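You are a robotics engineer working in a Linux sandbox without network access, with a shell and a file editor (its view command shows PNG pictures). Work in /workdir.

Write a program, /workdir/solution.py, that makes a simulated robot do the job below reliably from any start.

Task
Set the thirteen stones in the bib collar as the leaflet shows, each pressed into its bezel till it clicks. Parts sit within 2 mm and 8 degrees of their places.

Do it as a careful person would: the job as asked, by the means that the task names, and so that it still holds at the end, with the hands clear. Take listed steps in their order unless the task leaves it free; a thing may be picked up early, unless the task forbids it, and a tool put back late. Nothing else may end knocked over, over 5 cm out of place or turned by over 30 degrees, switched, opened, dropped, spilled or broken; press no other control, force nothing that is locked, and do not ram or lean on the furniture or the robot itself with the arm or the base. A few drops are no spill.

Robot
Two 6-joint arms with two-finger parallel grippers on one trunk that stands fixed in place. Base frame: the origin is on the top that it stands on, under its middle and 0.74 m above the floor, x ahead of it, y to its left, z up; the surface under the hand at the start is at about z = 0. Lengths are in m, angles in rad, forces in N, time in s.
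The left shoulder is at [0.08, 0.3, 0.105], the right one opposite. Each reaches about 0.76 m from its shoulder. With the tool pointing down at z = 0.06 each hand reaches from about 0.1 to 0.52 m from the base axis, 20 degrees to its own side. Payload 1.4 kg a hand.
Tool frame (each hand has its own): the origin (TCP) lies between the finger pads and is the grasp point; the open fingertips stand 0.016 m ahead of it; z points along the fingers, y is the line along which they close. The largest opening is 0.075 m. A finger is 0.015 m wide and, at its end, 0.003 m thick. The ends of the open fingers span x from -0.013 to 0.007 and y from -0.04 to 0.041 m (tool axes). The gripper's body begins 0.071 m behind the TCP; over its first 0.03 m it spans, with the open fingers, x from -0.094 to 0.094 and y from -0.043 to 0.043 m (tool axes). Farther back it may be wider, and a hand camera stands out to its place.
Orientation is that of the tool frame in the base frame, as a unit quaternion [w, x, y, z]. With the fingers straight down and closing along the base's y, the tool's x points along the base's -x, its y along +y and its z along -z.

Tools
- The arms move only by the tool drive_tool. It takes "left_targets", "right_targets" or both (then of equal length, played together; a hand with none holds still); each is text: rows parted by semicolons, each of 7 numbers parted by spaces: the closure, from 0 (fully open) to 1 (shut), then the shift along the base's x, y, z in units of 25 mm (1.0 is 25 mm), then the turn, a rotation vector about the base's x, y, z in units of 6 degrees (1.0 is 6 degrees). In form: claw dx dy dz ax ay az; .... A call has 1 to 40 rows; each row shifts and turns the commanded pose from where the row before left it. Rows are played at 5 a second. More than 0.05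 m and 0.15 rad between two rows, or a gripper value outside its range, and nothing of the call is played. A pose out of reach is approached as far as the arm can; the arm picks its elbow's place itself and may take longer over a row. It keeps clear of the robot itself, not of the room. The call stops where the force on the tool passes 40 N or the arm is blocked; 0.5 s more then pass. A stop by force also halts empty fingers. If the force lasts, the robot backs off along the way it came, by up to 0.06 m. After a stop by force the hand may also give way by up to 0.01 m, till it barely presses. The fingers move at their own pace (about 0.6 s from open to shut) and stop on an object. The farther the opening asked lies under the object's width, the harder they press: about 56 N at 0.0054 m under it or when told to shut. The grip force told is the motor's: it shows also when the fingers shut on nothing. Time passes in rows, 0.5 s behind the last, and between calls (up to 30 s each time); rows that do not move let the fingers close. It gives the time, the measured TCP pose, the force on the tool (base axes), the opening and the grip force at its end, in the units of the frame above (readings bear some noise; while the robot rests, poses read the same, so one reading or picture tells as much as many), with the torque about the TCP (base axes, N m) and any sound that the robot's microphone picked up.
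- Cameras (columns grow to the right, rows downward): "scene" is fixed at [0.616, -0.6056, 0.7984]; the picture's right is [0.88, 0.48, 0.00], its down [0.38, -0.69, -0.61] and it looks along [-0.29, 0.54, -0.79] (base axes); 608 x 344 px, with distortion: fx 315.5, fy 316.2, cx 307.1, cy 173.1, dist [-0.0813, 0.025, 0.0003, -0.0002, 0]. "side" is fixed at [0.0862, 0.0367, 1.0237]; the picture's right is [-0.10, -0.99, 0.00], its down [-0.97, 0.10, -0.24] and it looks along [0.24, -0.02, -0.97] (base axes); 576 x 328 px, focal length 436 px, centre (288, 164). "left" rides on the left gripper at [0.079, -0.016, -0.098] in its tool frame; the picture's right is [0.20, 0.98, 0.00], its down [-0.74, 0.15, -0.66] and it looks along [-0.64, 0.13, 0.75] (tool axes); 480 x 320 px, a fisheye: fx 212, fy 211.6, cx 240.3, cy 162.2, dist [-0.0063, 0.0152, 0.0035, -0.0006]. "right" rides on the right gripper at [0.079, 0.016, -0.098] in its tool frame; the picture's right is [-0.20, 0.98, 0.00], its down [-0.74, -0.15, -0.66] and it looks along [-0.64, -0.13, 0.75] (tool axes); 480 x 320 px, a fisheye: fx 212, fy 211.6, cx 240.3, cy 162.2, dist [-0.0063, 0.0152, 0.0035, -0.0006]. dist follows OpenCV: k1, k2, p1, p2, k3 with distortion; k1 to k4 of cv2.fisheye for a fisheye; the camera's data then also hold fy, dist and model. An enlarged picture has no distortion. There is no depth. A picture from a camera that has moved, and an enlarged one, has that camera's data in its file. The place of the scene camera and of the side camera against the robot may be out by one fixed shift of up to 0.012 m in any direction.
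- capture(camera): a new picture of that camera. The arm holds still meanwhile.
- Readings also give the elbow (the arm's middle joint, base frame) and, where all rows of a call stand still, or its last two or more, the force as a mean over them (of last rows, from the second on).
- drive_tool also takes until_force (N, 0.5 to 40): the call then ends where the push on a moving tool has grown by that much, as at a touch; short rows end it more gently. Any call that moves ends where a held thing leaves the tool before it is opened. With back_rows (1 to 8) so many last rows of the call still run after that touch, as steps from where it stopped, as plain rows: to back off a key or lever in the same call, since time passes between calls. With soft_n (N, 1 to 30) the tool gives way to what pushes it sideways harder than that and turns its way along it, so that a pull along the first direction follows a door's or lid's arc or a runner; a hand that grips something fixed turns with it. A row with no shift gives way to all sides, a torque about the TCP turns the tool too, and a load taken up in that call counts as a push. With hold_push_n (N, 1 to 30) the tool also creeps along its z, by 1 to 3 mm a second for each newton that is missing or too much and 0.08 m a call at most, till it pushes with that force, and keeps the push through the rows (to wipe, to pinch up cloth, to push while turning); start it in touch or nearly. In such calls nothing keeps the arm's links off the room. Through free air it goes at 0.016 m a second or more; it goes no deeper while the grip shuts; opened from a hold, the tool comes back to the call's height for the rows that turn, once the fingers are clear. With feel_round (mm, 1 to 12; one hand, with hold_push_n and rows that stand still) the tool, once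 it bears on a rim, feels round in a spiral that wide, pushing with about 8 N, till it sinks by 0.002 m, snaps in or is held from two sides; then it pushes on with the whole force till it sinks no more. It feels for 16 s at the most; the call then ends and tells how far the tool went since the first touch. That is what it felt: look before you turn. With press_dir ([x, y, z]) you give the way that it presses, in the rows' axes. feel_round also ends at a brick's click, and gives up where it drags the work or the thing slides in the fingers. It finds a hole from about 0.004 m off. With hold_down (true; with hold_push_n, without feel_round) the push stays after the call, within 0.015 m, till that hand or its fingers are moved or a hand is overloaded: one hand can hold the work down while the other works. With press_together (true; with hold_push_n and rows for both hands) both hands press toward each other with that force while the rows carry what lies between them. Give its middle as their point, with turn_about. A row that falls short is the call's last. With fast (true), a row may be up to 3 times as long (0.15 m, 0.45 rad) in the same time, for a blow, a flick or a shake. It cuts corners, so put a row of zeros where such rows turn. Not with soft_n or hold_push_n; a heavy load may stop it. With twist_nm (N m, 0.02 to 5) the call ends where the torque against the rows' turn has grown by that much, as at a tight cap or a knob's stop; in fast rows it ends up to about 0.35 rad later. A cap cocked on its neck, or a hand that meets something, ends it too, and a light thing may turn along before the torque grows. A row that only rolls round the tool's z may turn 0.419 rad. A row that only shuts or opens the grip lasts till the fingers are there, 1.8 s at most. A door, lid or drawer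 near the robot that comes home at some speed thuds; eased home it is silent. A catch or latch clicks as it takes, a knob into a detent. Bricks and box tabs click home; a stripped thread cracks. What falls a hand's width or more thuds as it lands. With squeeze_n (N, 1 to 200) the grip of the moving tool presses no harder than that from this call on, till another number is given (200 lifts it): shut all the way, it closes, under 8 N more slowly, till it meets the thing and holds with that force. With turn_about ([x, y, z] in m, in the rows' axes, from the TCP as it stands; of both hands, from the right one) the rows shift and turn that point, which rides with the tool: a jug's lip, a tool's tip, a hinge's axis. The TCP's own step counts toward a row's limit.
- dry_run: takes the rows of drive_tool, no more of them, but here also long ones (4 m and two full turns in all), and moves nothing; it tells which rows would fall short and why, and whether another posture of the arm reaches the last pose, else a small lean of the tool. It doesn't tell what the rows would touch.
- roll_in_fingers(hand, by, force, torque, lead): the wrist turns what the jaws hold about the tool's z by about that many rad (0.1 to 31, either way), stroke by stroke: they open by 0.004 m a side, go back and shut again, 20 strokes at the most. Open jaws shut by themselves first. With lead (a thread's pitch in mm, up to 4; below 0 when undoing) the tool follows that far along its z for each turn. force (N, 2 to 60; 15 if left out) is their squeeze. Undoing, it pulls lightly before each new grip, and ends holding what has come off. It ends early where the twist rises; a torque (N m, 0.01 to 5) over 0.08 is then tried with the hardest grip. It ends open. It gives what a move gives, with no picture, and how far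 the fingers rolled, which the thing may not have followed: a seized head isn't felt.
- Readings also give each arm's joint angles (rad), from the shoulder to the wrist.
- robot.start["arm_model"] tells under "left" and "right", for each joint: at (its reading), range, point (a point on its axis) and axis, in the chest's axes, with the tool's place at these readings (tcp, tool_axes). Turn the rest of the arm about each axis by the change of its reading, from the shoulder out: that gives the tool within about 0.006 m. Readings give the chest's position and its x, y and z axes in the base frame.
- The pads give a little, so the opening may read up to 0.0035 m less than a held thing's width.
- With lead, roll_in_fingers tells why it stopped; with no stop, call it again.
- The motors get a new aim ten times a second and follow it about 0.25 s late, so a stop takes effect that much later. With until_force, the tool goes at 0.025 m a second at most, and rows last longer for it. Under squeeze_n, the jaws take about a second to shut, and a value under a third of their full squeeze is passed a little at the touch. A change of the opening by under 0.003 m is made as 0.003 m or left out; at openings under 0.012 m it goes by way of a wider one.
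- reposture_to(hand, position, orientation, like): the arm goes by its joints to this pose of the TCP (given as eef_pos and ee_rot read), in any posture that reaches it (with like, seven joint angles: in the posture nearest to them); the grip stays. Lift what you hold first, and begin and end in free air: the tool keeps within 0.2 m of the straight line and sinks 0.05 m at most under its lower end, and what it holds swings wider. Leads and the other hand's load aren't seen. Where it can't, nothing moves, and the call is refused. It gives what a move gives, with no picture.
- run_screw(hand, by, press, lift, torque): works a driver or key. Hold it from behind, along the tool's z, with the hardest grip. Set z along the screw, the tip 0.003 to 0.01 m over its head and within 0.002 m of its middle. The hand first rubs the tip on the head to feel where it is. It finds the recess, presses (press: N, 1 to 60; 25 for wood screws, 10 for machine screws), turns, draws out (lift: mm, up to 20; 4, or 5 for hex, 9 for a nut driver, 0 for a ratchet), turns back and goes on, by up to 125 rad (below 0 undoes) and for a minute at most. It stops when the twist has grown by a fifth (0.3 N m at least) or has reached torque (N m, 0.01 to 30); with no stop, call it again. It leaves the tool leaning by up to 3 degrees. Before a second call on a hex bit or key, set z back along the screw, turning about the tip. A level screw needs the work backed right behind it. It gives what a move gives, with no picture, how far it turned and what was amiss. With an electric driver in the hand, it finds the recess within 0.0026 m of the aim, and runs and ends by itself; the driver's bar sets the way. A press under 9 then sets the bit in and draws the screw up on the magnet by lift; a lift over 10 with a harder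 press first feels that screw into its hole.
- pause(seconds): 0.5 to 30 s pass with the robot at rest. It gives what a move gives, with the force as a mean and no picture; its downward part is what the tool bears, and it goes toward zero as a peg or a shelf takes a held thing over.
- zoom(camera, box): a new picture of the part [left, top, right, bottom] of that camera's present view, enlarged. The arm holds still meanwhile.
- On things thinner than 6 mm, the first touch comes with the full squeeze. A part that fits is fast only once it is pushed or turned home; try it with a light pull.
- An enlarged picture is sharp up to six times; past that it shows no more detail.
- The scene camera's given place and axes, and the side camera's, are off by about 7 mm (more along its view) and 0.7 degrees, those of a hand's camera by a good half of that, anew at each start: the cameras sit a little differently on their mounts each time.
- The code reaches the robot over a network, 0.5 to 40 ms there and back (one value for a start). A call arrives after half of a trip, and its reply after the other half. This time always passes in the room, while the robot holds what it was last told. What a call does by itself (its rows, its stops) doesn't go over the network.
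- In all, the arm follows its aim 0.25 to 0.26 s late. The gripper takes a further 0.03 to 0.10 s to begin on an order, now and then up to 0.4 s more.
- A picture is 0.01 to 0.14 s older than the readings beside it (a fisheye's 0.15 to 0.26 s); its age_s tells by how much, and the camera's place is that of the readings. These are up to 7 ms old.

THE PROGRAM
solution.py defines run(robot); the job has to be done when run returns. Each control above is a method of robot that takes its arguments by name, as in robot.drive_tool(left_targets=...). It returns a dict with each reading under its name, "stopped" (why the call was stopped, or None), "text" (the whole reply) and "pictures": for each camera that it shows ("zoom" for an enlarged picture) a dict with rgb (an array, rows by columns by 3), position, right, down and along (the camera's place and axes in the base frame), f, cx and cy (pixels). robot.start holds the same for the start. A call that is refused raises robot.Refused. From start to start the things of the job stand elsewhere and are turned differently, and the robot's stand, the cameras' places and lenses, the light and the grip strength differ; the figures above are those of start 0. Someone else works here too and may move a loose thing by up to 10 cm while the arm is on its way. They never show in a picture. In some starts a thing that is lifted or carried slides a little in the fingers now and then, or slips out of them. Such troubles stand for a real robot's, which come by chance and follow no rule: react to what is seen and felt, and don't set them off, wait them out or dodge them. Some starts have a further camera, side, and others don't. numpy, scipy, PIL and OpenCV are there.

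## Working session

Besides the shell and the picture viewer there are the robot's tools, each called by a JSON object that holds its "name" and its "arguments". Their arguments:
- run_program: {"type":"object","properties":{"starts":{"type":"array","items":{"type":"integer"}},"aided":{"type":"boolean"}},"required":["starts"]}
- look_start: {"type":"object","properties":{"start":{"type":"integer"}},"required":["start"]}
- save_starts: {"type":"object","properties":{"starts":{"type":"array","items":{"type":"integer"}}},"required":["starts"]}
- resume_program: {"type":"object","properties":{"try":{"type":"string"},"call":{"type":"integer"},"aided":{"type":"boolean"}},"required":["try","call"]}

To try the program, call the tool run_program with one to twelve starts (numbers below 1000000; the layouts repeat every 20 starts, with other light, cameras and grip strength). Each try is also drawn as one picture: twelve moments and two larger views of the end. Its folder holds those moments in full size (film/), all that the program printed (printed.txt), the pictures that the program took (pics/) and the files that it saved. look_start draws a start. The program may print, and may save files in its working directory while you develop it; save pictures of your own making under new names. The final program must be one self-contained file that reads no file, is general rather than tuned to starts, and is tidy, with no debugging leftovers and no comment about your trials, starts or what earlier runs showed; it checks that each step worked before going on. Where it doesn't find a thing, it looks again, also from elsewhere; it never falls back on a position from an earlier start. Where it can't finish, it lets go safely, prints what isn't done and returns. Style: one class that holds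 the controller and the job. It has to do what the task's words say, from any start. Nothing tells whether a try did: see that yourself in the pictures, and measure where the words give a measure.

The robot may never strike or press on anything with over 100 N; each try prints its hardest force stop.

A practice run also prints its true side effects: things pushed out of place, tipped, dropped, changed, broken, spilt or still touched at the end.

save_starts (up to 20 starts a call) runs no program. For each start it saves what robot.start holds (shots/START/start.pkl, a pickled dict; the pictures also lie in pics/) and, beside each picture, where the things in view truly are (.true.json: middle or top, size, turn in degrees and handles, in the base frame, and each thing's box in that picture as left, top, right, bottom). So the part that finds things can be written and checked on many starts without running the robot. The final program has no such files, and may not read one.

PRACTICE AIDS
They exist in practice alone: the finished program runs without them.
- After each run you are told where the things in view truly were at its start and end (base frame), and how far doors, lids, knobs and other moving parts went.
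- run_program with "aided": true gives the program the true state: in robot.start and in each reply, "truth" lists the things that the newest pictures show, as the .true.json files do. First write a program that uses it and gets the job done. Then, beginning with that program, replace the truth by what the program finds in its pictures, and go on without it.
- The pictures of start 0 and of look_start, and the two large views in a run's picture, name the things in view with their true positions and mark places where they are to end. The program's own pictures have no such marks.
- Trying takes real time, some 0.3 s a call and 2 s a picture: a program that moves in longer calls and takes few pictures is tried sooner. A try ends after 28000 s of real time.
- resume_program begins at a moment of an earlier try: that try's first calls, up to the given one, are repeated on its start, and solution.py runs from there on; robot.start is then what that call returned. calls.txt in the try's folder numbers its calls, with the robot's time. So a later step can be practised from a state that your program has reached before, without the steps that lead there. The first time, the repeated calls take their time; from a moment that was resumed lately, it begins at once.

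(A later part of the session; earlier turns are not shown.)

```bash
cd /workdir
cat src/10_head.py src/20_parts.py src/25_arm.py
```

```text
"""Set the thirteen stones in the bib collar, in the order of the leaflet.

Both arms are first calibrated by their hand cameras, on their own fingertips and on the collar's
bezels. Each stone is then measured by its outline, turned face up or handed on if need be, brought
over its bezel by sight and pressed until the microphone hears it snap.
"""
import heapq
import itertools
import re
from types import SimpleNamespace as Record

import cv2
import numpy as np
from numpy.linalg import inv, norm
from scipy.optimize import least_squares
from scipy.spatial.transform import Rotation

MM = 0.001
DEG = np.pi / 180
UP = np.array([0.0, 0.0, 1.0])
LEVEL = np.array([1.0, 1.0, 0.0])


# ---------------------------------------------------------------- geometry

def turn(vectors):
    vectors = np.asarray(vectors, float)
    return Rotation.from_rotvec(vectors.reshape(-1, 3)).as_matrix().reshape(vectors.shape + (3,))


def turn_about(axis, angles):
    return turn(np.multiply.outer(angles, np.eye(3)["xyz".index(axis)]))


def turn_vector(rots):
    return Rotation.from_matrix(rots.reshape(-1, 3, 3)).as_rotvec().reshape(rots.shape[:-1])


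def pose(rot=np.eye(3), pos=np.zeros(3)):
    rot, pos = np.asarray(rot, float), np.asarray(pos, float)
    result = np.zeros(np.broadcast_shapes(rot.shape[:-2], pos.shape[:-1]) + (4, 4))
    result[..., :3, :3], result[..., :3, 3], result[..., 3, 3] = rot, pos, 1
    return result


def rot_of(frames):
    return frames[..., :3, :3]


def pos_of(frames):
    return frames[..., :3, 3]


def yaw_of(frames):
    return np.arctan2(frames[..., 1, 0], frames[..., 0, 0])


def tilt_of(frames):
    return np.arccos(np.clip(frames[..., 2, 2], -1, 1))


def placed(frames, points):
    return points @ rot_of(frames).swapaxes(-1, -2) + frames[..., None, :3, 3]


def nudged(frames, shift, twist=np.zeros(3)):
    """Frames shifted, and turned about their own origins, along the outer axes."""
    return pose(turn(twist) @ rot_of(frames), pos_of(frames) + shift)


def gap(a, b):
    """The shift and twist that nudge frames a onto frames b."""
    twist = turn_vector(rot_of(b) @ rot_of(a).swapaxes(-1, -2))
    return np.concatenate([pos_of(b) - pos_of(a), twist], -1)


def tool_rot(yaw, tilt):
    """Fingers down with the camera behind them; a positive tilt lowers the camera's side."""
    return turn_about("z", yaw) @ turn_about("y", np.pi - tilt)


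def unit(v):
    return v / (norm(v, axis=-1, keepdims=True) + 1e-12)


def circle(angles):
    return np.stack([np.cos(angles), np.sin(angles)], -1)


def lifted(points, z):
    return np.c_[points, np.broadcast_to(z, len(points))]


def eased(count):
    return 0.5 - 0.5 * np.cos(np.arange(1, count + 1) * np.pi / count)


def combinations(*values):
    return [grid.ravel() for grid in np.meshgrid(*values, indexing="ij")]


def along_outline(corners, count):
    """Evenly spread points on an anticlockwise polygon and its outward normals there.

    Columns after the first two are carried along."""
    edges = np.roll(corners, -1, 0) - corners
    lengths = norm(edges[:, :2], axis=1) + 1e-12
    ends = np.cumsum(lengths)
    at = (np.arange(count) + 0.5) * ends[-1] / count
    i = np.searchsorted(ends, at)
    ways = edges[i] / lengths[i, None]
    return corners[i] + edges[i] - ways * (ends[i] - at)[:, None], np.c_[ways[:, 1], -ways[:, 0]]


def grown(corners, by):
    """An anticlockwise polygon with every side moved outward."""
    ways = unit(np.roll(corners, -1, 0) - corners)
    after = np.c_[ways[:, 1], -ways[:, 0]]
    before = np.roll(after, 1, 0)
    return corners + by * (before + after) / (1 + (before * after).sum(1))[:, None]


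# ---------------------------------------------------------------- the parts
# Collar frame: origin on the table under the middle of the neck ring, x from the bib to the ring.

MAT_Z = 12 * MM
BIB_Z = 15 * MM
BEZEL_Z = 19 * MM
BEZEL_WALL = 2.1 * MM
STONE_HEIGHT = 12 * MM
SEATED_Z = 21 * MM
UNCLICKED_Z = 22 * MM

OUTLINES = {
    "round": 8 * MM * circle(np.arange(32) * np.pi / 16),
    "oval": MM * circle(np.arange(32) * np.pi / 16) * [11.5, 8.0],
    "square": MM * np.array([(8, -5.7), (8, 5.7), (5.7, 8), (-5.7, 8),
                             (-8, 5.7), (-8, -5.7), (-5.7, -8), (5.7, -8)]),
    "hexagon": 11.2 * MM * circle((30 + 60 * np.arange(6)) * DEG),
    "drop": MM * np.vstack([[(17.6, -1.2), (17.6, 1.2)], 10.5 * circle(np.linspace(57, 303, 23) * DEG)]),
}
SYMMETRY = {"round": 24, "oval": 2, "square": 4, "hexagon": 6, "drop": 1}
FACETED = ("square", "hexagon")
RADII = {shape: norm(outline, axis=1).max() for shape, outline in OUTLINES.items()}

# Log-colour of the stones and of mat and table: (red against blue, green against both).
COLOURS = {"red": (0.96, -0.45), "yellow": (1.15, 0.43), "green": (-0.33, 0.72), "teal": (-0.7, 0.45),
           "blue": (-0.82, -0.05), "purple": (-0.13, -0.66), "white": (0.04, 0.005)}
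BACKGROUND = np.array([0.27, 0.035])


def stone_body(shape):
    """A stone's corners about its middle: foot, wall, and a flat-topped crown or a dome."""
    faceted = shape in FACETED
    outline = grown(OUTLINES[shape], -0.22 * MM * (shape in ("round", "drop")))
    inset, chamfer = (1.3, 0.9) if faceted else (0.55, 0.55)
    crown = [(1.0, 0.56)] if faceted else circle(DEG * np.array([22, 45, 68, 87]))[:, ::-1]**0.9
    rings = [lifted(grown(outline, -inset * MM), -6 * MM), lifted(outline, (chamfer - 6) * MM)]
    return np.vstack(rings + [lifted(outline * scale, (2 + 4 * rise) * MM) for rise, scale in [(0, 1), *crown]])


BODIES = {shape: stone_body(shape) for shape in OUTLINES}


def rest_height(shape, frames):
    """How high a stone's middle stands above its lowest point."""
    return -(frames[..., 2, :3] @ BODIES[shape].T).min(-1)


def bezel(shape, colour, radius, angle):
    at = radius * MM * np.array([-np.cos(angle * DEG), np.sin(angle * DEG)])
    return Record(key=(radius, angle), shape=shape, colour=colour, at=at, rim=grown(OUTLINES[shape], BEZEL_WALL) + at)


LEAFLET_STEPS = [
    [bezel("round", "teal", 82, angle) for angle in (66, 22, -22, -66)],
    [bezel("round", "yellow", 82, 0), bezel("round", "red", 82, 44), bezel("round", "red", 82, -44)],
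    [bezel("square", "blue", 113, 34), bezel("square", "blue", 113, -34)],
    [bezel("oval", "white", 116, 17), bezel("oval", "white", 116, -17)],
    [bezel("drop", "green", 149.4, 0), bezel("hexagon", "purple", 112, 0)],
]
BEZELS = [b for step in LEAFLET_STEPS for b in step]
SHAPES = {b.colour: b.shape for b in BEZELS}
BIB_SIDE = MM * np.array([(-14, 70), (-31, 89), (-57, 87.5), (-100, 83), (-163, 12), (-169, 0)])
BIB = np.vstack([BIB_SIDE, BIB_SIDE[-2::-1] * [1, -1], 65.5 * MM * circle(np.linspace(258, 102, 15) * DEG)])

NECK_RADIUS = 68 * MM
BIB_MIDDLE = np.array([-0.1, 0.0, BEZEL_Z])

# Board frame: origin on the table under its middle, x toward the leaflet, which leans back before a sill.
BOARD = np.array([0.15, 0.34])
BOARD_UNDER_COLLAR = pose(pos=[-0.0605, 0, 0])
LEAFLET_FOOT = 0.16
LEAFLET_SLOPE = 1.7
LEAFLET_TOP = 0.275
LEAFLET_REACH = 0.28
BACK_WALL = 0.31
SIDE_WALL = -0.56


# ---------------------------------------------------------------- the arms

FULL_OPENING = 75 * MM
TIP_Z = 17.3 * MM
WRIST = MM * np.array([(x, y, -240) for x in (-50, 50) for y in (-50, 50)])
STIFFNESS = np.array([80.0, 80.0, 80.0, 10.0, 10.0, 10.0])
LEAST_ELBOW = 38 * DEG  # any straighter, and the joints' friction reads as a large force

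# How far an arm stays behind its command: each joint's sag, each joint's friction, and a shift of the tool.
LAG = np.r_[np.zeros(6), DEG * np.array([0.15, 0.65, 0.3, 0.22, 0.22, 0.22]), np.zeros(3)]
LAG_SPREAD = np.r_[DEG * np.array([0.05, 0.25, 0.2, 0.15, 0.05, 0.05]), 0.5 * LAG[6:12], [1.5 * MM] * 3]
LAG_NOISE = np.array([0.8 * MM, 0.8 * MM, 1.3 * MM] + [0.2 * DEG] * 3)
CALIBRATION_SPREAD = np.r_[DEG * np.array([0.5, 1.0, 1.0, 4.0, 2.5, 3.0]), [0.03] * 3,
                           DEG * np.array([0.5, 0.8, 3.0]), [0.3 * DEG] * 3, [3 * MM] * 3]


def read_pose(reply, side):
    w, x, y, z = reply[side + "_ee_rot"]
    return pose(Rotation.from_quat([x, y, z, w]).as_matrix(), reply[side + "_eef_pos"])


def new_arm(start, side):
    """An arm's chain of joints, its camera, and room for their calibration."""
    model = start["arm_model"][side]
    used = norm(model["axis"], axis=1) > 0.5
    chest = pose(np.transpose(start["chest axes"]), start["chest position"])
    tool = pose(Rotation.from_matrix(np.transpose(model["tool_axes"])).as_matrix(), model["tcp"])
    lens = as_view(start["pictures"][side])
    mount = inv(read_pose(start, side)) @ lens.pose
    points = placed(chest, np.array(model["point"])[used])
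    return Record(side=side, inward=-np.sign(points[0, 1]), used=used, points=points,
                  axes=unit(np.array(model["axis"])[used] @ rot_of(chest).T), tool=chest @ tool,
                  start=np.array(model["at"])[used], limits=np.array(model["range"])[used],
                  lens=lens, told_mount=mount, mount=mount, errors=np.zeros(18), sightings=[],
                  bias=np.zeros(3), pairs=[], command=read_pose(start, side), aim=None, in_step=False,
                  lag=LAG, lag_doubt=np.diag(LAG_SPREAD**2), stops=np.full(6, np.inf),
                  opening=FULL_OPENING, held=None, shunned=[], way_back=[], snags=0)


def learn_bias(arm, camera):
    """The told tool position is off by a fixed shift and the told camera is not: tell the two apart."""
    arm.pairs.append((rot_of(arm.reading), pos_of(camera) - pos_of(arm.reading) - arm.bias))
    matrix = np.vstack([np.c_[rot, -np.eye(3)] for rot, _ in arm.pairs] + [0.15 * np.eye(6)[3:]])
    solution = np.linalg.lstsq(matrix, np.hstack([shift for _, shift in arm.pairs] + [np.zeros(3)]), rcond=None)[0]
    arm.told_mount, arm.bias = pose(rot_of(arm.told_mount), solution[:3]), solution[3:]
    arm.reading = camera @ inv(arm.told_mount)


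def chain(arm, joints):
    """Tool poses and Jacobians as the motors have them."""
    rots = turn(arm.axes * (joints - arm.start)[..., None])
    links = pose(rots, arm.points - (rots @ arm.points[..., None])[..., 0])
    frame, frames = np.eye(4), []
    for i in range(6):
        frame = frame @ links[..., i, :, :]
        frames.append(frame)
    frames = np.stack(frames, -3)
    tool = frame @ arm.tool
    axes = (rot_of(frames) @ arm.axes[..., None])[..., 0]
    levers = pos_of(tool)[..., None, :] - placed(frames, arm.points[:, None])[..., 0, :]
    return tool, np.concatenate([np.cross(axes, levers), axes], -1).swapaxes(-1, -2)


def joint_lag(arm, ways):
    return arm.lag[:6] + arm.lag[6:12] * ways


def learn_lag(arm, ways):
    """Refine the arm's lag from where it came to rest in free air, its joints having last turned these ways.

    A rest far from the expected one shows that the robot holds another command than it is thought to."""
    if arm.joints[3] > 70 * DEG and arm.aim[3] - arm.joints[3] > 1.5 * DEG:
        arm.stops[3] = arm.joints[3] - 0.7 * DEG
        return
    jacobian = chain(arm, arm.joints)[1]
    terms = np.c_[jacobian, jacobian * ways, np.eye(6)[:, :3]]
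    surprise = gap(arm.reading, arm.command) - terms @ arm.lag
    arm.in_step = norm(surprise[:3]) < 9 * MM and norm(surprise[3:]) < 1.5 * DEG
    noise = LAG_NOISE**2 * max(1, np.mean((surprise / LAG_NOISE)**2) / 2)
    gain = arm.lag_doubt @ terms.T @ inv(terms @ arm.lag_doubt @ terms.T + np.diag(noise))
    arm.lag = arm.lag + gain @ surprise
    arm.lag_doubt = arm.lag_doubt - gain @ terms @ arm.lag_doubt + np.diag((0.03 * LAG_SPREAD)**2)


def base_error(arm, errors):
    rot = turn(errors[9:12])
    return pose(rot, arm.points[0] - rot @ arm.points[0] + errors[6:9])


def tool_pose(arm, joints, errors=None):
    """Where the tool truly is at these joint readings."""
    errors = arm.errors if errors is None else errors
    return base_error(arm, errors) @ chain(arm, joints + errors[:6])[0] @ pose(pos=errors[15:])


def camera_mount(arm, errors=None):
    """The camera's true pose on the tool; a turn of the mount leaves the fingertips where they are seen."""
    twist = turn((arm.errors if errors is None else errors)[12:15])
    return pose(twist, TIP_Z * (UP - twist @ UP)) @ arm.mount


def solve_chain(arm, goals, joints, low, high, rounds=14):
    """Joint angles for the goals; at a joint's end the place is kept and the tool leans."""
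    weights = np.array([1, 1, 1, 0.03, 0.03, 0.03])
    for _ in range(rounds):
        tool, jacobian = chain(arm, joints)
        miss, jacobian = (gap(tool, goals) * weights)[..., None], jacobian * weights[:, None]
        for _ in range(2):
            back = jacobian.swapaxes(-1, -2)
            step = np.linalg.solve(back @ jacobian + 1e-6 * np.eye(6), back @ miss)[..., 0]
            stuck = ((joints <= low) & (step < 0)) | ((joints >= high) & (step > 0))
            jacobian = jacobian * ~stuck[..., None, :]
        joints = np.clip(joints + step * 0.5 / np.maximum(0.5, np.abs(step).max(-1, keepdims=True)), low, high)
    return joints


def joints_read(arm, told, near):
    return solve_chain(arm, told, near, -np.inf, np.inf, 4)


def joints_for(arm, goals, near=None):
    """Joint readings that truly bring the tool to the goals, and whether they reach them."""
    offsets = arm.errors[:6]
    low = arm.limits[:, 0] + np.maximum(offsets, 0) + 2.5 * DEG
    low[2] = LEAST_ELBOW
    high = np.minimum(arm.limits[:, 1] + np.minimum(offsets, 0) - 2.5 * DEG, arm.stops + offsets)
    if near is None:
        outward = pos_of(goals) - arm.points[0]
        bearing = np.arctan2(outward[..., 1], outward[..., 0])
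        roll = (np.arctan2(-goals[..., 0, 1], goals[..., 1, 1]) - bearing + np.pi) % (2 * np.pi) - np.pi
        near = (arm.start + np.multiply.outer(bearing * arm.axes[0, 2] - arm.start[0], np.eye(6)[0])
                + np.multiply.outer(roll * np.sign(arm.axes[5, 2]) - arm.start[5], np.eye(6)[5]))
    ends = inv(base_error(arm, arm.errors)) @ goals @ pose(pos=-arm.errors[15:])
    joints = solve_chain(arm, ends, np.clip(near, low, high), low, high)
    miss = gap(tool_pose(arm, joints - offsets), goals)
    return joints - offsets, (norm(miss[..., :3], axis=-1) < 0.5 * MM) & (norm(miss[..., 3:], axis=-1) < 0.7 * DEG)


def column(arm):
    """Where the arm's first axis stands."""
    return arm.points[0, :2] + arm.errors[6:8]


def upright_posture(arm, bearing, radius, height):
    """Joint readings with the fingers straight down, at a bearing toward the other arm's side."""
    place = np.r_[column(arm) + radius * circle(bearing * arm.inward), height]
    return joints_for(arm, pose(tool_rot(bearing * arm.inward, 0.0), place))[0]


def calibrate(arm):
    """Fit the joints' zeros, the base's place and the hand's seat to sightings of the collar.

    Gives each sighting's misfit in millimetres."""
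    joints, cameras = map(np.array, zip(*arm.sightings))
    tools = cameras @ inv(arm.mount)

    def misses(errors):
        seen = tool_pose(arm, joints, errors) @ camera_mount(arm, errors) @ inv(arm.mount)
        return gap(seen, tools) / ([0.7 * MM, 0.7 * MM, 0.5 * MM] + [0.17 * DEG] * 3)

    def misfit(errors):
        miss = misses(errors).ravel()
        return np.r_[miss / (1 + (miss / 3)**2)**0.25, errors / CALIBRATION_SPREAD]
    arm.errors = least_squares(misfit, arm.errors, x_scale=CALIBRATION_SPREAD).x
    return 0.7 * norm(misses(arm.errors)[:, :3], axis=1)


def finger(z_top):
    """Corners of a finger's end up to a height, with y measured outward from its pad."""
    thickness = np.interp(z_top, [-7, 16], [6.2, 2.6])
    back = np.interp(z_top, [-7, 16], [-26, -5])
    return MM * np.array([(x, y, z) for z, t, xs in ((16, 2.6, (6, -5)), (z_top, thickness, (6.3, back)))
                          for x in xs for y in (0, t)])


def both_fingers(points, opening):
    return [(points + [0, opening / 2, 0]) * [1, side, 1] for side in (1, -1)]


def hand_underside(width, play):
    """Points under the hand, its fingers taking up the room from a width to some play on either side."""
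    levels = [TIP_Z / MM, 15, 12, 9, 6, 2, -2, -8, -15, -23, -30, -37, -39.5, -42, -44]
    z, across, out = combinations(levels, [0, 0.5, 1], [0, 0.5, 1])
    back = np.interp(z, [-44, -37, -23, 16], [-100, -70, -42, -8.5])
    thickness = np.interp(z, [-44, -7, 16], [22, 6.2, 2.6]) + play / MM
    fingers = MM * np.c_[7.5 + (back - 7.5) * across, thickness * out, np.where(z < -20, z + 5, z)]
    rail = np.transpose(combinations([-105, -45, 15], np.linspace(-55, 55, 7), [-59]))
    camera = [(x, y, z) for x, z in ((87, -90), (98, -107)) for y in np.linspace(-35, 35, 8)]
    return np.vstack(both_fingers(fingers, width) + [MM * rail, MM * np.array(camera), WRIST])


def hand_corners(opening):
    """A few points that outline the underside of the hand."""
    finger_line = MM * np.array([(6, 3, 17.3), (-5, 3, 17.3), (-42, 12, -23), (-70, 20, -37), (-100, 22, -44)])
    body = [(x, y, z) for x, z, half in ((15, -62, 55), (-45, -62, 55), (-105, -62, 55), (-110, -130, 30),
                                         (85, -92, 30), (96, -109, 30)) for y in (-half, half)]
    return np.vstack(both_fingers(finger_line, opening) + [TIP_Z * UP, MM * np.array(body)])


def crowding(arm, joints):
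    """How near the hand comes to its arm's column, or either of them to the mast, as a cost; infinite if too near."""
    tools, foot = chain(arm, joints)[0], arm.points[0, :2]
    hand = placed(tools, hand_corners(FULL_OPENING))[..., :2]
    links = foot + np.linspace(0.4, 1, 7)[:, None] * (placed(tools, WRIST).mean(-2)[..., None, :2] - foot)
    nearest = np.minimum(norm(hand - foot, axis=-1), norm(hand, axis=-1)).min(-1)
    nearest = np.minimum(nearest, norm(links, axis=-1).min(-1) - 0.05)
    folded = (joints[..., 1] < -55 * DEG) | (np.abs(joints[..., 0]) > 100 * DEG)
    return np.where(folded, np.inf, np.interp(nearest, [0.015, 0.09], [1, 0], left=np.inf))


def strain(arm, places):
    """How awkward places are for an arm with its fingers straight down."""
    distances = norm(places[..., :2] - column(arm), axis=-1)
    return np.interp(distances, [0.1, 0.2, 0.3, 0.42, 0.46, 0.5, 1.0], [2, 0.2, 0, 0.1, 0.6, 2, 7])
```

```bash
cd /workdir; cat src/60_motion.py src/65_look.py
```

```text
# ---------------------------------------------------------------- the controller and the job

class Setback(Exception):
    """A step did not work out; the job goes on from a fresh look."""


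class StoneSetter:
    def __init__(self, robot):
        self.robot = robot
        self.arms = [new_arm(robot.start, side) for side in ("left", "right")]
        self.collar = self.board = self.tiles = None
        self.loose = []
        self.filled = set()
        self.clicks = self.regrips = 0
        self.collar_lost = self.collar_doubted = False
        self.note(robot.start)

    def call(self, control, **arguments):
        """Use a control of the robot, and keep count of the stones that it hears snap in and pop out."""
        reply = getattr(self.robot, control)(**arguments)
        heard = str(reply.get("heard"))
        self.clicks += heard.count("snap") - heard.count("pop")
        return reply

    def note(self, reply):
        for arm in self.arms:
            arm.reading = nudged(read_pose(reply, arm.side), -arm.bias)
            arm.joints = joints_read(arm, arm.reading, np.array(reply[arm.side + "_joint angles"])[arm.used])
            arm.width = reply[arm.side + "_width"]

    def tool(self, arm):
        return tool_pose(arm, arm.joints)

    # ------------------------------------------------------------ what is in the way

    def floor(self, points, margin=0.0):
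        """The height of table, board, collar, leaflet or wall under the points, each taken as wider by a margin."""
        if self.board is None:
            return np.full(points.shape[:-1], 0.03)
        x, y = np.moveaxis((points - pos_of(self.board)) @ self.board[:3, :2], -1, 0)
        board = MAT_Z * ((np.abs(x) < BOARD[0] + margin) & (np.abs(y) < BOARD[1] + margin))
        leaflet = np.clip((x + margin - LEAFLET_FOOT) * LEAFLET_SLOPE, 0, LEAFLET_TOP)
        behind = leaflet * (np.abs(y) < LEAFLET_REACH) + ((x + margin > BACK_WALL) | (y - margin < SIDE_WALL))
        x, y = np.moveaxis((points - pos_of(self.collar)) @ self.collar[:3, :2], -1, 0)
        bib = (x < margin - 0.008) & (np.abs(y) < 0.093 + margin) & (0.665 * np.abs(y) - 0.747 * x < 0.135 + margin)
        ring = np.hypot(x, y) - NECK_RADIUS
        collar = BEZEL_Z * ((bib | (ring < 4 * MM + margin)) & (ring > -4 * MM - margin))
        return np.maximum(np.maximum(board, collar), behind)

    def ground(self, points, margin, ignored=None):
        """The same with the stones, and with the bezels told from the cloth round them."""
        heights = self.floor(points, margin)
        if self.board is None:
            return heights
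        discs = [(pos_of(s.pose), RADII[s.shape] + 4 * MM, s.pose[2, 3] + rest_height(s.shape, s.pose))
                 for s in self.loose if s is not ignored and s.score > SURE]
        discs += [(self.seat_of(b), RADII[b.shape] + BEZEL_WALL, BEZEL_Z) for b in BEZELS]
        discs += [(self.seat_of(b), RADII[b.shape], SEATED_Z + STONE_HEIGHT / 2)
                  for b in BEZELS if b.key in self.filled]
        heights = np.where(heights == BEZEL_Z, BIB_Z + MM, heights)
        for (x, y, _), radius, top in discs:
            near = (points[..., 0] - x)**2 + (points[..., 1] - y)**2 < (radius + margin)**2
            heights = np.maximum(heights, near * top)
        return heights

    def seated(self, b):
        return self.collar @ pose(pos=np.r_[b.at, SEATED_Z])

    def seat_of(self, b):
        return pos_of(self.seated(b))

    def clearance(self, tools, points, margin, ignored=None):
        """How far these points of the hand stay above everything at the tool poses."""
        points = placed(tools, points)
        return (points[..., 2] - self.ground(points, margin, ignored)).min(-1)

    def headroom(self, tools):
        return self.clearance(tools, np.vstack([hand_corners(FULL_OPENING), WRIST]), 8 * MM)

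    def hidden(self, arm, tools, stone):
        """Where something stands between the hand's camera and the lower part of a stone."""
        low = pos_of(stone.pose) - 2 * MM * UP
        rays = unit(pos_of(tools @ arm.mount) - low)
        points = low + rays[:, None] * np.arange(0.01, 0.1, 0.004)[:, None]
        return (points[..., 2] < self.ground(points, 0, stone)).any(-1)

    # ------------------------------------------------------------ moving

    def rows(self, arm, path, openings):
        """Rows of drive_tool along a path of joint angles, and the command after each."""
        rows, commands = [], [arm.command]
        for goal, opening in zip(nudged(chain(arm, path)[0], arm.lag[12:]), np.broadcast_to(openings, len(path))):
            step = gap(commands[-1], goal)
            count = int(max(norm(step[:3]) / 0.048, norm(step[3:]) / 0.145)) + 1
            step /= count
            for _ in range(count):
                commands.append(nudged(commands[-1], step[:3], step[3:]))
                numbers = np.r_[1 - opening / FULL_OPENING, step[:3] / 0.025, step[3:] / (6 * DEG)]
                rows.append(" ".join("%.5f" % n for n in numbers))
        return rows, commands[1:]

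    def drive(self, arm, path, openings=None):
        """Command a path of joint angles."""
        openings = arm.opening if openings is None else openings
        rows, commands = self.rows(arm, path, openings)
        start, arm.opening, arm.aim = arm.joints, np.ravel(openings)[-1], path[-1]
        for first in range(0, len(rows), 40):
            reply = self.call("drive_tool", **{arm.side + "_targets": ";".join(rows[first:first + 40])})
            self.note(reply)
            short = re.search(r"as far as the arm can: row (\d+)", reply["text"])
            if reply["stopped"] or short:
                arm.command = arm.reading if reply["stopped"] else commands[first + int(short[1]) - 1]
                done = norm(path - arm.joints, axis=1).argmin()
                arm.in_step, arm.way_back, arm.snags = False, [*path[:done][::-1], start][:5], arm.snags + 1
                raise Setback(reply["stopped"] or "the %s arm fell short" % arm.side)
        arm.command = commands[-1]
        if arm.held and arm.width < EMPTY_WIDTH:
            raise Setback("the %s stone slipped out" % arm.held.stone.colour)

    def take_up_command(self, arm, goal=None):
        """Let the robot find its own way to a told pose in free air, which makes its command a known one again."""
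        goal = nudged(arm.reading, 0.01 * UP) if goal is None else goal
        x, y, z, w = Rotation.from_matrix(rot_of(goal)).as_quat()
        reply = self.call("reposture_to", hand=arm.side, position=pos_of(goal).tolist(), orientation=[w, x, y, z])
        self.note(reply)
        arm.command, arm.in_step = arm.reading if reply["stopped"] else goal, not reply["stopped"]
        if reply["stopped"]:
            raise Setback(reply["stopped"])

    def line(self, arm, joints, goal, pace=12 * MM):
        """Joint angles along an eased straight line to a tool pose."""
        start = tool_pose(arm, joints)
        step = gap(start, goal)
        shares = eased(int(max(norm(step[:3]) / pace, norm(step[3:]) / 0.1)) + 2)[:, None]
        tools = nudged(start, shares * step[:3], shares * step[3:])
        return joints_for(arm, tools, np.tile(joints, (len(tools), 1)))[0]

    def route(self, arm, start, goal):
        """Joint angles up and out from one posture, across clear of everything, and down to another."""
        ends = tops = np.array([start, goal])
        tools = tool_pose(arm, ends)
        enough = min(0.025, self.headroom(tools).min() - 3 * MM)
        outward = pos_of(tools)[:, :2] - column(arm)
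        height, radius = tools[:, 2, 3].min(), norm(outward, axis=1).min()
        for _ in range(8):
            between = np.linspace(*tops, 24)
            across = tool_pose(arm, between)
            short = norm(pos_of(across[0] - across[-1])) < 0.02
            tight = radius < 0.22 and norm(start - goal) > 0.3 and crowding(arm, between).max() > 0.2
            if self.headroom(across).min() > (enough if short else 0.025) and not tight:
                break
            height, radius = height + 0.025, radius + 0.035 * tight
            spreads = unit(outward) * (radius - norm(outward, axis=1, keepdims=True)).clip(0)
            tops = joints_for(arm, nudged(tools, np.c_[spreads, (height - tools[:, 2, 3]).clip(0)]), ends)[0]
        corners = [start, *tops, goal]
        legs = []
        for a, b in zip(corners, corners[1:]):
            steps = gap(*np.split(tool_pose(arm, np.linspace(a, b, 9)[np.r_[0:8, 1:9]]), 2))
            count = max(norm(steps[:, :3], axis=1).sum() / 0.033, norm(steps[:, 3:], axis=1).sum() / 0.1)
            if count > 0.02:
                legs.append(a + np.outer(eased(int(count) + 2), b - a))
        return np.vstack(legs + [goal])

    def follow(self, arm, path, opening=None, free=True):
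        """Drive a path, leading each joint by its lag so that it comes to rest where the path ends."""
        ways = [np.zeros(6)]
        for step in np.diff(np.vstack([arm.joints, path, path[-1]]), axis=0):
            ways.append(np.clip(ways[-1] + step / (0.12 * DEG), -1, 1))
        self.drive(arm, np.vstack([path, path[-1]]) + joint_lag(arm, ways[1:]), opening)
        if free and arm.in_step:
            learn_lag(arm, ways[-1])

    def rise(self, arm, height=HOVER):
        self.follow(arm, self.line(arm, arm.joints, nudged(self.tool(arm), height * UP)))

    def lower(self, arm, goal, opening=None, free=True):
        """Come down on a pose from straight above it in one go, since a joint that has stopped starts with a jump."""
        now = self.tool(arm)
        top = max(now[2, 3], goal[2, 3] + RUN_UP)
        path = arm.joints[None]
        for corner in (now, goal):
            above = nudged(corner, (top - corner[2, 3]) * UP)
            if norm(gap(tool_pose(arm, path[-1]), above)) > 0.1 * MM:
                path = np.vstack([path, self.line(arm, path[-1], above)])
        self.follow(arm, np.vstack([path[1:], self.line(arm, path[-1], goal, 7 * MM)]), opening, free)

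    def settle(self, arm, goal, tolerance):
        """Come down on a pose again and again, till the miss along the tool's axes is within the tolerance."""
        aim = goal
        for attempt in range(6):
            self.lower(arm, aim)
            miss = pos_of(goal - self.tool(arm))
            if np.all(np.abs(miss @ rot_of(goal)) < tolerance * (1 + 0.08 * attempt)):
                return
            aim = nudged(aim, 0.4 * miss.clip(-3 * MM, 3 * MM))
        arm.in_step = False
        raise Setback("the %s hand does not come to rest where it should" % arm.side)

    def touch_down(self, arm, expected):
        """Lower the hand till it bears lightly on something; gives how far above the expected pose that is."""
        for depth in (6 * MM, 10 * MM, 14 * MM):
            self.lower(arm, nudged(expected, -depth * UP), free=False)
            height = self.tool(arm)[2, 3] - expected[2, 3]
            if height + depth > 3.8 * MM:
                return height + 0.1 * (height + depth)
        raise Setback("the %s hand found nothing under it" % arm.side)

    def press(self, arm, goal, opening):
        """Come down on a pose and press there, harder and harder, till a stone snaps."""
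        clicks = self.clicks
        self.lower(arm, goal, opening, free=False)
        rest, per_newton = arm.aim, -chain(arm, arm.aim)[1][2] / STIFFNESS
        for forces in ((4, 8, 12, 15, 17, 17), (20, 23, 23), (26, 29, 29)):
            ramp = np.clip(rest + np.outer(forces, per_newton), arm.limits[:, 0] + DEG, arm.limits[:, 1] - DEG)
            self.drive(arm, ramp)
            if self.clicks > clicks:
                break
        self.rise(arm, RUN_UP)

    def let_go(self, arm, opening):
        """Open the fingers where they are, and rise clear."""
        arm.held = None
        self.drive(arm, np.tile(arm.aim if arm.in_step else arm.joints, (3, 1)), min(opening, FULL_OPENING))
        self.rise(arm)

    def travel(self, arm, goal, opening=None):
        self.make_room(arm)
        self.follow(arm, self.route(arm, arm.joints, goal), opening)
        if not arm.in_step:
            self.take_up_command(arm)
            self.follow(arm, self.route(arm, arm.joints, goal))
        arm.snags = 0

    def rest_posture(self, arm):
        """Drawn in, and turned outward as far as the room is known to allow."""
        places = (-12, 0.21), (0, 0.19), (12, 0.19), (24, 0.19)
        postures = np.array([upright_posture(arm, bearing * DEG, radius, 0.16) for bearing, radius in places])
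        clear = postures[self.headroom(tool_pose(arm, postures)) > 0.02]
        return clear[0] if self.board is not None and len(clear) else postures[1]

    def park(self, arm):
        rest = self.rest_posture(arm)
        if norm(arm.joints - rest) > 0.15:
            self.follow(arm, self.route(arm, arm.joints, rest))

    def make_room(self, arm):
        for other in self.arms:
            if other is not arm:
                self.park(other)

    def passable(self, arm, postures, margin=10 * MM):
        """Ask the robot whether the arm can go through these postures, each a margin clear of the robot itself."""
        self.make_room(arm)
        path = np.vstack([self.route(arm, a, b) for a, b in zip([arm.joints, *postures], postures)])
        path = path[np.unique(np.linspace(0, len(path) - 1, 28).astype(int))]
        way, stays = (nudged(chain(arm, joints + arm.lag[:6])[0], arm.lag[12:]) for joints in (path, postures))
        around = nudged(stays[:, None], margin * lifted(circle(np.arange(6) * 60 * DEG), 0))
        commands = np.concatenate([arm.command[None], way, *around])
        steps = gap(commands[:-1], commands[1:]) / np.repeat([0.025, 6 * DEG], 3)
        rows = ";".join(" ".join("%.4f" % n for n in (0.5, *step)) for step in steps)
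        text = self.call("dry_run", **{arm.side + "_targets": rows})["text"]
        return "would meet" not in text and all(int(row) > len(way) for row in re.findall(r"row (\d+): ", text))

    def cheapest(self, arm, sequences, costs):
        """The number of the cheapest sequence of postures that the robot accepts, or None."""
        costs = np.array(costs, float)
        for _ in range(min(6, np.isfinite(costs).sum())):
            best = costs.argmin()
            if self.passable(arm, sequences[best]):
                return best
            costs += 10 * np.exp(-(norm(sequences[:, -1] - sequences[best, -1], axis=1) / 0.6)**2)
        return None

    def go_to_best(self, arm, postures, costs, opening):
        best = self.cheapest(arm, postures[:, None], costs + crowding(arm, postures))
        if best is not None:
            self.travel(arm, postures[best], opening)
        return best is not None

    # ------------------------------------------------------------ looking

    def picture(self, arm, target, radius):
        """An enlarged picture of a ball round the target, without the hand, posed by the calibration."""
        camera = self.tool(arm) @ camera_mount(arm)
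        middle = project(posed(arm.lens, camera), target)
        half = np.clip(arm.lens.focal[0] * np.arctan(radius / norm(target - pos_of(camera))), 40, 150)
        middle = np.clip(middle, half, arm.lens.rgb.shape[1::-1] - half)
        box = np.r_[middle - half, middle + half].astype(int).tolist()
        view = as_view(self.call("zoom", camera=arm.side, box=box)["pictures"]["zoom"])
        learn_bias(arm, view.pose)
        arm.joints = joints_read(arm, arm.reading, arm.joints)
        return posed(view, self.tool(arm) @ camera_mount(arm))

    def look(self, arm, target, radius):
        view = self.picture(arm, target, radius)
        return without(view, [placed(self.tool(arm), solid) for solid in finger_cover(arm.width)])

    def vantages(self, arm, target, spots, tilts, room):
        """Postures and tool poses that have the target at one of these spots in the tool frame."""
        x, y, _ = target - arm.points[0]
        yaw, tilt = combinations(np.arctan2(y, x) + DEG * np.arange(-180, 180, 15), DEG * np.array(tilts))
        rots = tool_rot(yaw, tilt)
        tools = np.vstack([pose(rots, target - rots @ spot) for spot in np.array(spots)])
        joints, reached = joints_for(arm, tools)
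        usable = reached & (self.headroom(tools) > room) & (crowding(arm, joints) < 0.45)
        return joints[usable], tools[usable]

    # ------------------------------------------------------------ calibrating

    def find_fingertips(self, arm):
        """Learn where the camera sits from its own open fingertips, against changing backgrounds."""
        views = []
        for attempt in range(10):
            bearing, radius = 0.15 * (3 * attempt % 7), 0.17 + 0.03 * (attempt % 3)
            self.travel(arm, upright_posture(arm, bearing, radius, 0.16), FULL_OPENING)
            tips = placed(self.tool(arm), TIP_Z * UP[None])[0]
            views.append(posed(self.picture(arm, tips, 0.058), arm.told_mount))
            mount = fit_fingertips(views, arm.width) if len(views) >= 3 else None
            if mount is not None:
                arm.mount = mount
                return
        raise Setback("the %s camera does not see its fingertips" % arm.side)

    def find_collar(self):
        """Look for the collar with the fixed cameras, then with the hands from several places."""
        self.stand_clear()
        views = (as_view(self.call("capture", camera=name)["pictures"][name])
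                 for name in ("scene", "side") if name in self.robot.start["pictures"])
        best = (0.0, None)
        for view in itertools.chain(views, self.overviews()):
            best = max(best, search_collar(view), key=lambda found: found[0])
            if best[0] > 0.6:
                break
        if best[0] < 0.4:
            raise Setback("the collar is nowhere to be seen")
        self.collar = best[1]

    def overviews(self):
        for bearing, arm in itertools.product((45 * DEG, 15 * DEG, 70 * DEG), self.arms):
            self.travel(arm, upright_posture(arm, bearing, 0.22, 0.22), FULL_OPENING)
            view = as_view(self.call("capture", camera=arm.side)["pictures"][arm.side])
            yield posed(view, self.tool(arm) @ camera_mount(arm))

    def camera_over_collar(self, view, slack, rough):
        """The camera's pose in the collar's frame, or None if the bezels don't show well."""
        view = posed(view, inv(self.collar) @ view.pose)
        begun = rough_collar_fit(view, slack) if rough else view
        camera, share = fine_collar_fit(begun, view.pose, slack, self.filled)
        return camera if share > 0.55 else None

    def calibrate_arm(self, arm):
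        """Sight the collar from postures as unlike each other as can be."""
        middle = placed(self.collar, BIB_MIDDLE[None])[0]
        spots = (0.04, 0, 0.085), (0.03, 0, 0.13), (0.0, 0, 0.1)
        postures = self.vantages(arm, middle, spots, range(-20, 31, 10), 0.045)[0]
        tried = [joints for joints, _ in arm.sightings]
        while len(arm.sightings) < 7 and len(tried) < 14 and len(postures):
            if arm.sightings:
                costs = -norm((postures[:, None] - tried) * [2, 2, 2, 1, 1, 0.7], axis=2).min(1)
            else:
                costs = np.abs(postures[:, 5]) + 3 * tool_pose(arm, postures)[:, 2, 2]
                costs += sum(2.0 * (norm(postures - old, axis=1) < 0.5) for old in tried)
            if not self.go_to_best(arm, postures, costs, 0.0):
                break
            tried.append(arm.joints)
            camera = self.camera_over_collar(self.look(arm, middle, 0.085), np.repeat([0.03, 0.07], 3), True)
            if camera is not None:
                arm.sightings.append((arm.joints, self.collar @ camera))
                misses = calibrate(arm)
                if misses.max() > 4 and len(misses) > 3:
                    del arm.sightings[misses.argmax()]
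                    calibrate(arm)
        if len(arm.sightings) < 3:
            raise Setback("the %s arm could not be calibrated on the collar" % arm.side)

    def prepare(self):
        for arm in self.arms:
            if not arm.sightings:
                self.find_fingertips(arm)
        self.find_collar()
        self.board = self.collar @ BOARD_UNDER_COLLAR
        for arm in self.arms:
            self.calibrate_arm(arm)
```

```bash
cd /workdir; cat src/70_find.py src/75_plan.py
```

```text
    # ------------------------------------------------------------ finding the stones

    def add_stone(self, colour, place, score):
        """Enter a sighting, as a new stone or as one that is known already."""
        known = [s for s in self.loose if s.colour == colour and norm((pos_of(s.pose) - place)[:2]) < 0.02]
        stone = known[0] if known else Record(shape=SHAPES[colour], colour=colour, score=0.0, doubt=0.0)
        if score > stone.score:
            stone.pose, stone.score = pose(pos=place), score
        if not known:
            self.loose.append(stone)
        return stone

    def forget(self, stone):
        self.loose = [s for s in self.loose if s is not stone]

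    def on_robot(self, place):
        """Whether a place lies on the robot's own mast or on the base plate of an arm."""
        offsets = np.array([place[:2] - column(arm) for arm in self.arms])
        return norm(place[:2]) < 0.075 or np.any((offsets[:, 0] < 0.045) & (np.abs(offsets[:, 1]) < 0.125))

    def bezels_under(self, place, ray):
        return [b for b in BEZELS if norm(np.cross(unit(ray), self.seat_of(b) - place)) < 0.011]

    def is_set(self, colour, place, ray):
        return any(b.colour == colour and b.key in self.filled for b in self.bezels_under(place, ray))

    def scan(self, arm, middle, radius):
        """Take stock of the loose stones round a place."""
        view, known = self.look(arm, middle, radius + 0.02), len(self.loose)
        for colour, place, score in spot_stones(view, middle, radius):
            floor, ray = self.floor(place), place - pos_of(view.pose)
            place = place + ray * (floor + STONE_HEIGHT / 2 - place[2]) / ray[2]
            in_hand = arm.held and colour == arm.held.stone.colour
            if in_hand or floor > BEZEL_Z or self.is_set(colour, place, ray) or self.on_robot(place):
                continue
            if colour in ("white", "yellow") and self.floor(place, 0.012) == BEZEL_Z:  # bright gold looks alike
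                if score > 0.75:
                    self.add_stone(colour, place, min(score, SURE) * (0.7 if self.bezels_under(place, ray) else 1))
            elif score > 0.95:
                self.add_stone(colour, place, score)
        if self.filled and any(s.score > SURE for s in self.loose[known:]):
            self.collar_doubted = True

    def tiles_round(self, near):
        """Places to look at: round a place, over the board, beside it, and all again with a shift."""
        x, y = combinations([-0.37, -0.22, -0.07, 0.08, 0.2], np.arange(-3, 4) * 0.16)
        outer = (np.abs(x + 0.07) > 0.2) | (np.abs(y) > 0.4)
        for shift in itertools.cycle([0.0, 0.06, -0.05]):
            places = np.vstack([near, placed(self.board, lifted(np.c_[x, y], MAT_Z))]) + shift * LEVEL
            order = np.argsort(norm(places - near, axis=1) + np.r_[0, outer])
            yield from places[order][self.floor(places[order]) <= BEZEL_Z]

    def search(self, count, colours):
        """Look at the next few places, for as long as a stone of these colours is missing."""
        for _ in range(count):
            if self.all_found(colours):
                return
            place = next(self.tiles)
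            for arm in sorted(self.arms, key=lambda arm: strain(arm, place)):
                postures, tools = self.vantages(arm, place, [(0, 0, 0.19), (-0.06, 0, 0.17)], range(-20, 41, 10), 0.03)
                slants = tilt_of(pose(turn_about("x", np.pi)) @ tools @ arm.mount)
                costs = np.abs(slants - 0.5) + 0.3 * np.abs(postures[:, 5]) - 5 * tools[:, 2, 3].clip(0, 0.17)
                if self.go_to_best(arm, postures, costs, FULL_OPENING):
                    self.scan(arm, place, 0.1)
                    break

    def sure_stones(self, colour):
        return [s for s in self.loose if s.colour == colour and s.score - s.doubt > SURE]

    def all_found(self, colours):
        """Whether a stone is known for each empty bezel of these colours."""
        wanted = [b.colour for b in BEZELS if b.key not in self.filled]
        return all(len(self.sure_stones(colour)) >= wanted.count(colour) for colour in colours)

    def survey(self):
        """Look over the board from one end till all the stones are found."""
        self.loose, self.tiles = [], self.tiles_round(placed(self.board, np.array([[-0.07, 0.32, MAT_Z]]))[0])
        next(self.tiles)
        self.search(15, COLOURS)

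    def view_stone(self, arm, stone, slant, rays):
        """Go to see a stone at about a slant from the vertical, and not along the earlier rays."""
        place = pos_of(stone.pose)
        postures, tools = self.vantages(arm, place, [(0, 0, 0.05), (-0.045, 0, 0.06)], range(-21, 50, 7), 0.01)
        ways = unit(pos_of(tools @ arm.mount) - place)
        costs = (np.abs(np.arccos(ways[:, 2]) - slant) + self.hidden(arm, tools, stone) + 0.1 * np.abs(postures[:, 5])
                 + 3 * norm(pos_of(tools) - place, axis=1) + 0.1 * bool(rays) * norm(postures - arm.joints, axis=1))
        for ray in rays:
            costs += 2 * (0.6 - np.arccos(np.clip(ways @ ray, -1, 1))).clip(0)
        return self.go_to_best(arm, postures, costs, FULL_OPENING)

    def close_look(self, arm, stone):
        return close_up(self.look(arm, pos_of(stone.pose), 0.028), pos_of(stone.pose), stone.colour)

    def measure(self, arm, stone):
        """Fit a stone's shape to views from several sides; tells whether it fits."""
        place, closes = pos_of(stone.pose), [self.close_look(arm, stone)]
        floors = {float(self.floor(place, margin)) for margin in (-9 * MM, 9 * MM)}
        may_lean = self.floor(place, 0.02) != self.floor(place, -0.02) or BEZEL_Z in floors
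        if BEZEL_Z in floors:
            floors = floors - {BEZEL_Z} | {BIB_Z + MM, SEATED_Z}
        for slant in (60 * DEG, 45 * DEG):
            if self.view_stone(arm, stone, slant, [-close.pose[:3, 2] for close in closes]):
                closes.append(self.close_look(arm, stone))
            fits = [(*fit_stone(closes, stone.shape, place, floor, may_lean), floor) for floor in floors]
            worth, found, floor = max(fits, key=lambda fit: fit[0])
            if worth > 0.68 and tilt_of(found) < 3 * DEG:
                break
        if worth < 0.6 or any(norm(pos_of(found) - self.seat_of(b)) < 7 * MM for b in BEZELS if b.key in self.filled):
            return False
        above = rest_height(stone.shape, found)
        stone.floor = floor if floor <= MAT_Z else max(found[2, 3] - above, BIB_Z)
        stone.pose = pose(rot_of(found), np.r_[found[:2, 3], stone.floor + above])
        return True

    def inspect(self, stone, b):
        """Go and see how a stone lies; gives the arm that saw it."""
        place, seat = pos_of(stone.pose), self.seat_of(b)
        arms = sorted(self.arms, key=lambda arm: strain(arm, place) + 0.5 * strain(arm, seat))
        arm = next((arm for arm in arms if self.view_stone(arm, stone, 25 * DEG, [])), None)
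        stone.doubt += 0.4
        if arm is None:
            raise Setback("no hand can get a view of the %s stone" % stone.colour)
        was_sure, stone.score = stone.score > SURE, 0.0
        self.scan(arm, place, 0.06)
        if not stone.score:
            self.forget(stone)
            if was_sure:
                self.tiles = self.tiles_round(place)
            raise Setback("the %s stone is not where it was" % stone.colour)
        if not self.measure(arm, stone):
            raise Setback("what looked like a %s stone has not its shape" % stone.colour)
        stone.score, stone.doubt = 2.0, min(stone.doubt - 0.3, 0.7)
        self.loose = [s for s in self.loose if s is stone or norm(pos_of(s.pose - stone.pose)[:2]) > 0.013]
        return arm

    # ------------------------------------------------------------ planning

    def reach(self, arm, tools):
        """Postures above and at the tool poses, and how awkward they are; infinite if out of reach."""
        joints, reached = joints_for(arm, np.stack([nudged(tools, HOVER * UP), tools], 1))
        spare = np.minimum(joints - arm.limits[:, 0], arm.limits[:, 1] - joints).min((1, 2))
        costs = 0.06 * joints[:, 1, 5]**2 + 0.5 * (1 - spare / (14 * DEG)).clip(0)
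        costs += np.interp(joints[:, 1, 2], [LEAST_ELBOW, 55 * DEG], [1.2, 0])
        for posture in arm.shunned:
            costs += 2.5 * np.exp(-(norm(joints[:, 1] - posture, axis=1) / 0.3)**2)
        return joints, np.where(reached.all(1), costs + crowding(arm, joints[:, 1]), np.inf)

    def grasps(self, stone, seating):
        """Ways to take a stone: high on its wall to set it, or deep to move and turn it."""
        tilts, asides = combinations(SEATING_TILTS if seating else TILTS, [-2.5 * MM, 0, 2.5 * MM])
        found = []
        for pinch in pinches(stone.shape, stone.pose):
            rots = tool_rot(pinch.yaw, tilts)
            spots = lifted(np.c_[0.5 * MM + asides, 0 * asides], TIP_Z - 3 * MM)
            tools = pose(rots, pinch.middle - (rots @ spots[..., None])[..., 0])
            hand = hand_underside(pinch.width, PLAY + MM)
            room, most = (self.clearance(tools, hand, margin, stone) for margin in (2.5 * MM, -4 * MM))
            level = (most - room < 0.5 * MM) & (stone.floor <= MAT_Z)
            rises = (np.where(level, 1.2 * MM, 1.7 * MM) - room).clip(0)
            if seating:
                rises = stone.floor + SEATING_GRIP - placed(tools, hand)[..., 2].min(-1)
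            tools = nudged(tools, np.outer(rises, UP))
            bites = bite(tools, pinch) / MM
            costs = (pinch.flaw + 0.6 * (3.2 - bites).clip(0) + 30 * np.abs(asides) + 0.3 * ~level
                     + np.abs(tilts) * (4.0 if seating else 0.5) + (tilts > 35 * DEG) * np.where(level, 0.5, 2))
            usable = (bites > 2.2) & level & (room + rises > MM) & (pinch.flaw < 0.4) if seating else bites > 1.3
            found += [Record(tool=tools[i], width=pinch.width, room=room[i] + rises[i], level=level[i],
                             seating=seating, cost=costs[i]) for i in np.nonzero(usable)[0]]
        tools = np.array([grasp.tool for grasp in found]).reshape(-1, 4, 4)
        for arm in self.arms if found else []:
            postures, costs = self.reach(arm, tools)
            costs += 0.7 * self.hidden(arm, tools, stone)
            for i in np.nonzero(np.isfinite(costs))[0]:
                yield Record(**{**vars(found[i]), "cost": found[i].cost + costs[i]}, arm=arm, stone=stone,
                             postures=postures[i], hold=inv(tools[i]) @ stone.pose)

    def seatings(self, grasp, b):
        """Postures, costs and spins for bringing a held stone into its bezel."""
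        spins = pose(turn_about("z", np.arange(SYMMETRY[b.shape]) * 2 * np.pi / SYMMETRY[b.shape]))
        tools = self.seated(b) @ spins @ inv(grasp.hold)
        postures, costs = self.reach(grasp.arm, tools)
        room = self.clearance(tools, hand_underside(grasp.width, 3 * MM), 1 * MM, grasp.stone)
        return postures, np.where(room > -1.5 * MM, costs, np.inf), spins

    def free_spots(self, stone):
        """Places on the bare mat, clear of other stones, the nearest to the collar first."""
        spots = placed(self.board, lifted(np.transpose(combinations(np.arange(-0.115, 0.12, 0.045),
                                                                    np.arange(-0.28, 0.29, 0.035))), MAT_Z))
        spots = spots[(self.ground(spots, 0.026, stone) == MAT_Z) & (self.floor(spots, -0.028) == MAT_Z)]
        return spots[np.argsort(norm(spots - self.collar[:3] @ [-0.15, 0, 0, 1], axis=1))[:24]]

    def releases(self, grasp, b):
        """Postures, costs and tool poses for setting a held stone down nearer to being set."""
        arm, shape, seat = grasp.arm, grasp.stone.shape, self.seated(b)
        spots, (tilts, left) = self.free_spots(grasp.stone), release_tilts(grasp.hold)
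        spot, yaw, choice = combinations(np.arange(len(spots)), np.arange(12) * 30 * DEG, np.arange(len(tilts)))
        spots, rots = spots[spot], tool_rot(yaw, tilts[choice]) @ rot_of(grasp.hold)
        heights = rest_height(shape, rots)
        tools = pose(rots, spots + np.outer(heights, UP)) @ inv(grasp.hold)
        period = 2 * np.pi / SYMMETRY[shape]
        askew = np.abs((yaw_of(rots) - yaw_of(seat) + period / 2) % period - period / 2)
        onward = np.min([strain(other, spots) + strain(other, pos_of(seat)) for other in self.arms], axis=0)
        lying = tilt_of(rots) > 50 * DEG
        postures, costs = self.reach(arm, tools)
        costs += 1.3 + left[choice] + 500 * (heights - 6 * MM)
        costs += np.where(lying, 3 * strain(arm, spots), onward + askew / 2)
        best = np.argsort(costs)[:60]
        postures, costs, tools = postures[best], costs[best], tools[best]
        drops = -self.clearance(tools, hand_underside(grasp.width, PLAY), 4 * MM, grasp.stone).clip(None, 0)
        return postures, np.where(drops < 4.5 * MM, costs + 300 * drops, np.inf), nudged(tools, np.outer(drops, UP))

    def ranked_grasps(self, stone, b, arm):
        """Grasps, roughly in the order of the work that remains with them; the given arm goes first among equals."""
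        options = list(self.grasps(stone, False))
        if stone.colour == b.colour and tilt_of(stone.pose) < 3 * DEG:
            options += self.grasps(stone, True)
        for grasp in options:
            grasp.cost += 0.25 * (grasp.arm is not arm) + self.regrips * (not grasp.seating)
            grasp.least = grasp.cost + (0 if grasp.seating else 1.3 + release_tilts(grasp.hold)[1][0])
        weighed, content = [], 0.1
        for number, grasp in enumerate(sorted(options, key=lambda grasp: grasp.least)):
            while weighed and weighed[0][0] < grasp.least + content:
                yield heapq.heappop(weighed)[2]
            onward = (self.seatings if grasp.seating else self.releases)(grasp, b)[1].min(initial=np.inf)
            if onward < np.inf:
                heapq.heappush(weighed, (grasp.cost + onward, number, grasp))
                content += 0.02 * (not grasp.seating)
        yield from (grasp for _, _, grasp in sorted(weighed))

    def best_grasp(self, stone, b, arm):
        """The best grasp that keeps the robot well clear of itself, or failing that the clearest."""
        margins, found, tried = [2 * MM, 4 * MM, 6 * MM, 8 * MM], None, []
        for grasp in itertools.islice(self.ranked_grasps(stone, b, arm), 700):
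            if any(norm(grasp.postures[1] - posture) < 0.03 for posture in tried):
                continue
            tried.append(grasp.postures[1])
            if self.passable(grasp.arm, grasp.postures):
                return grasp
            while margins and self.passable(grasp.arm, grasp.postures, margins[0]):
                found, margins = grasp, margins[1:]
        if found is None:
            for neighbour in self.loose:
                if SURE < neighbour.score < 1.5 and norm(pos_of(neighbour.pose - stone.pose)) < 0.08:
                    neighbour.score = SURE
            stone.doubt += 0.4
            raise Setback("no hand can take the %s stone" % stone.colour)
        return found
```

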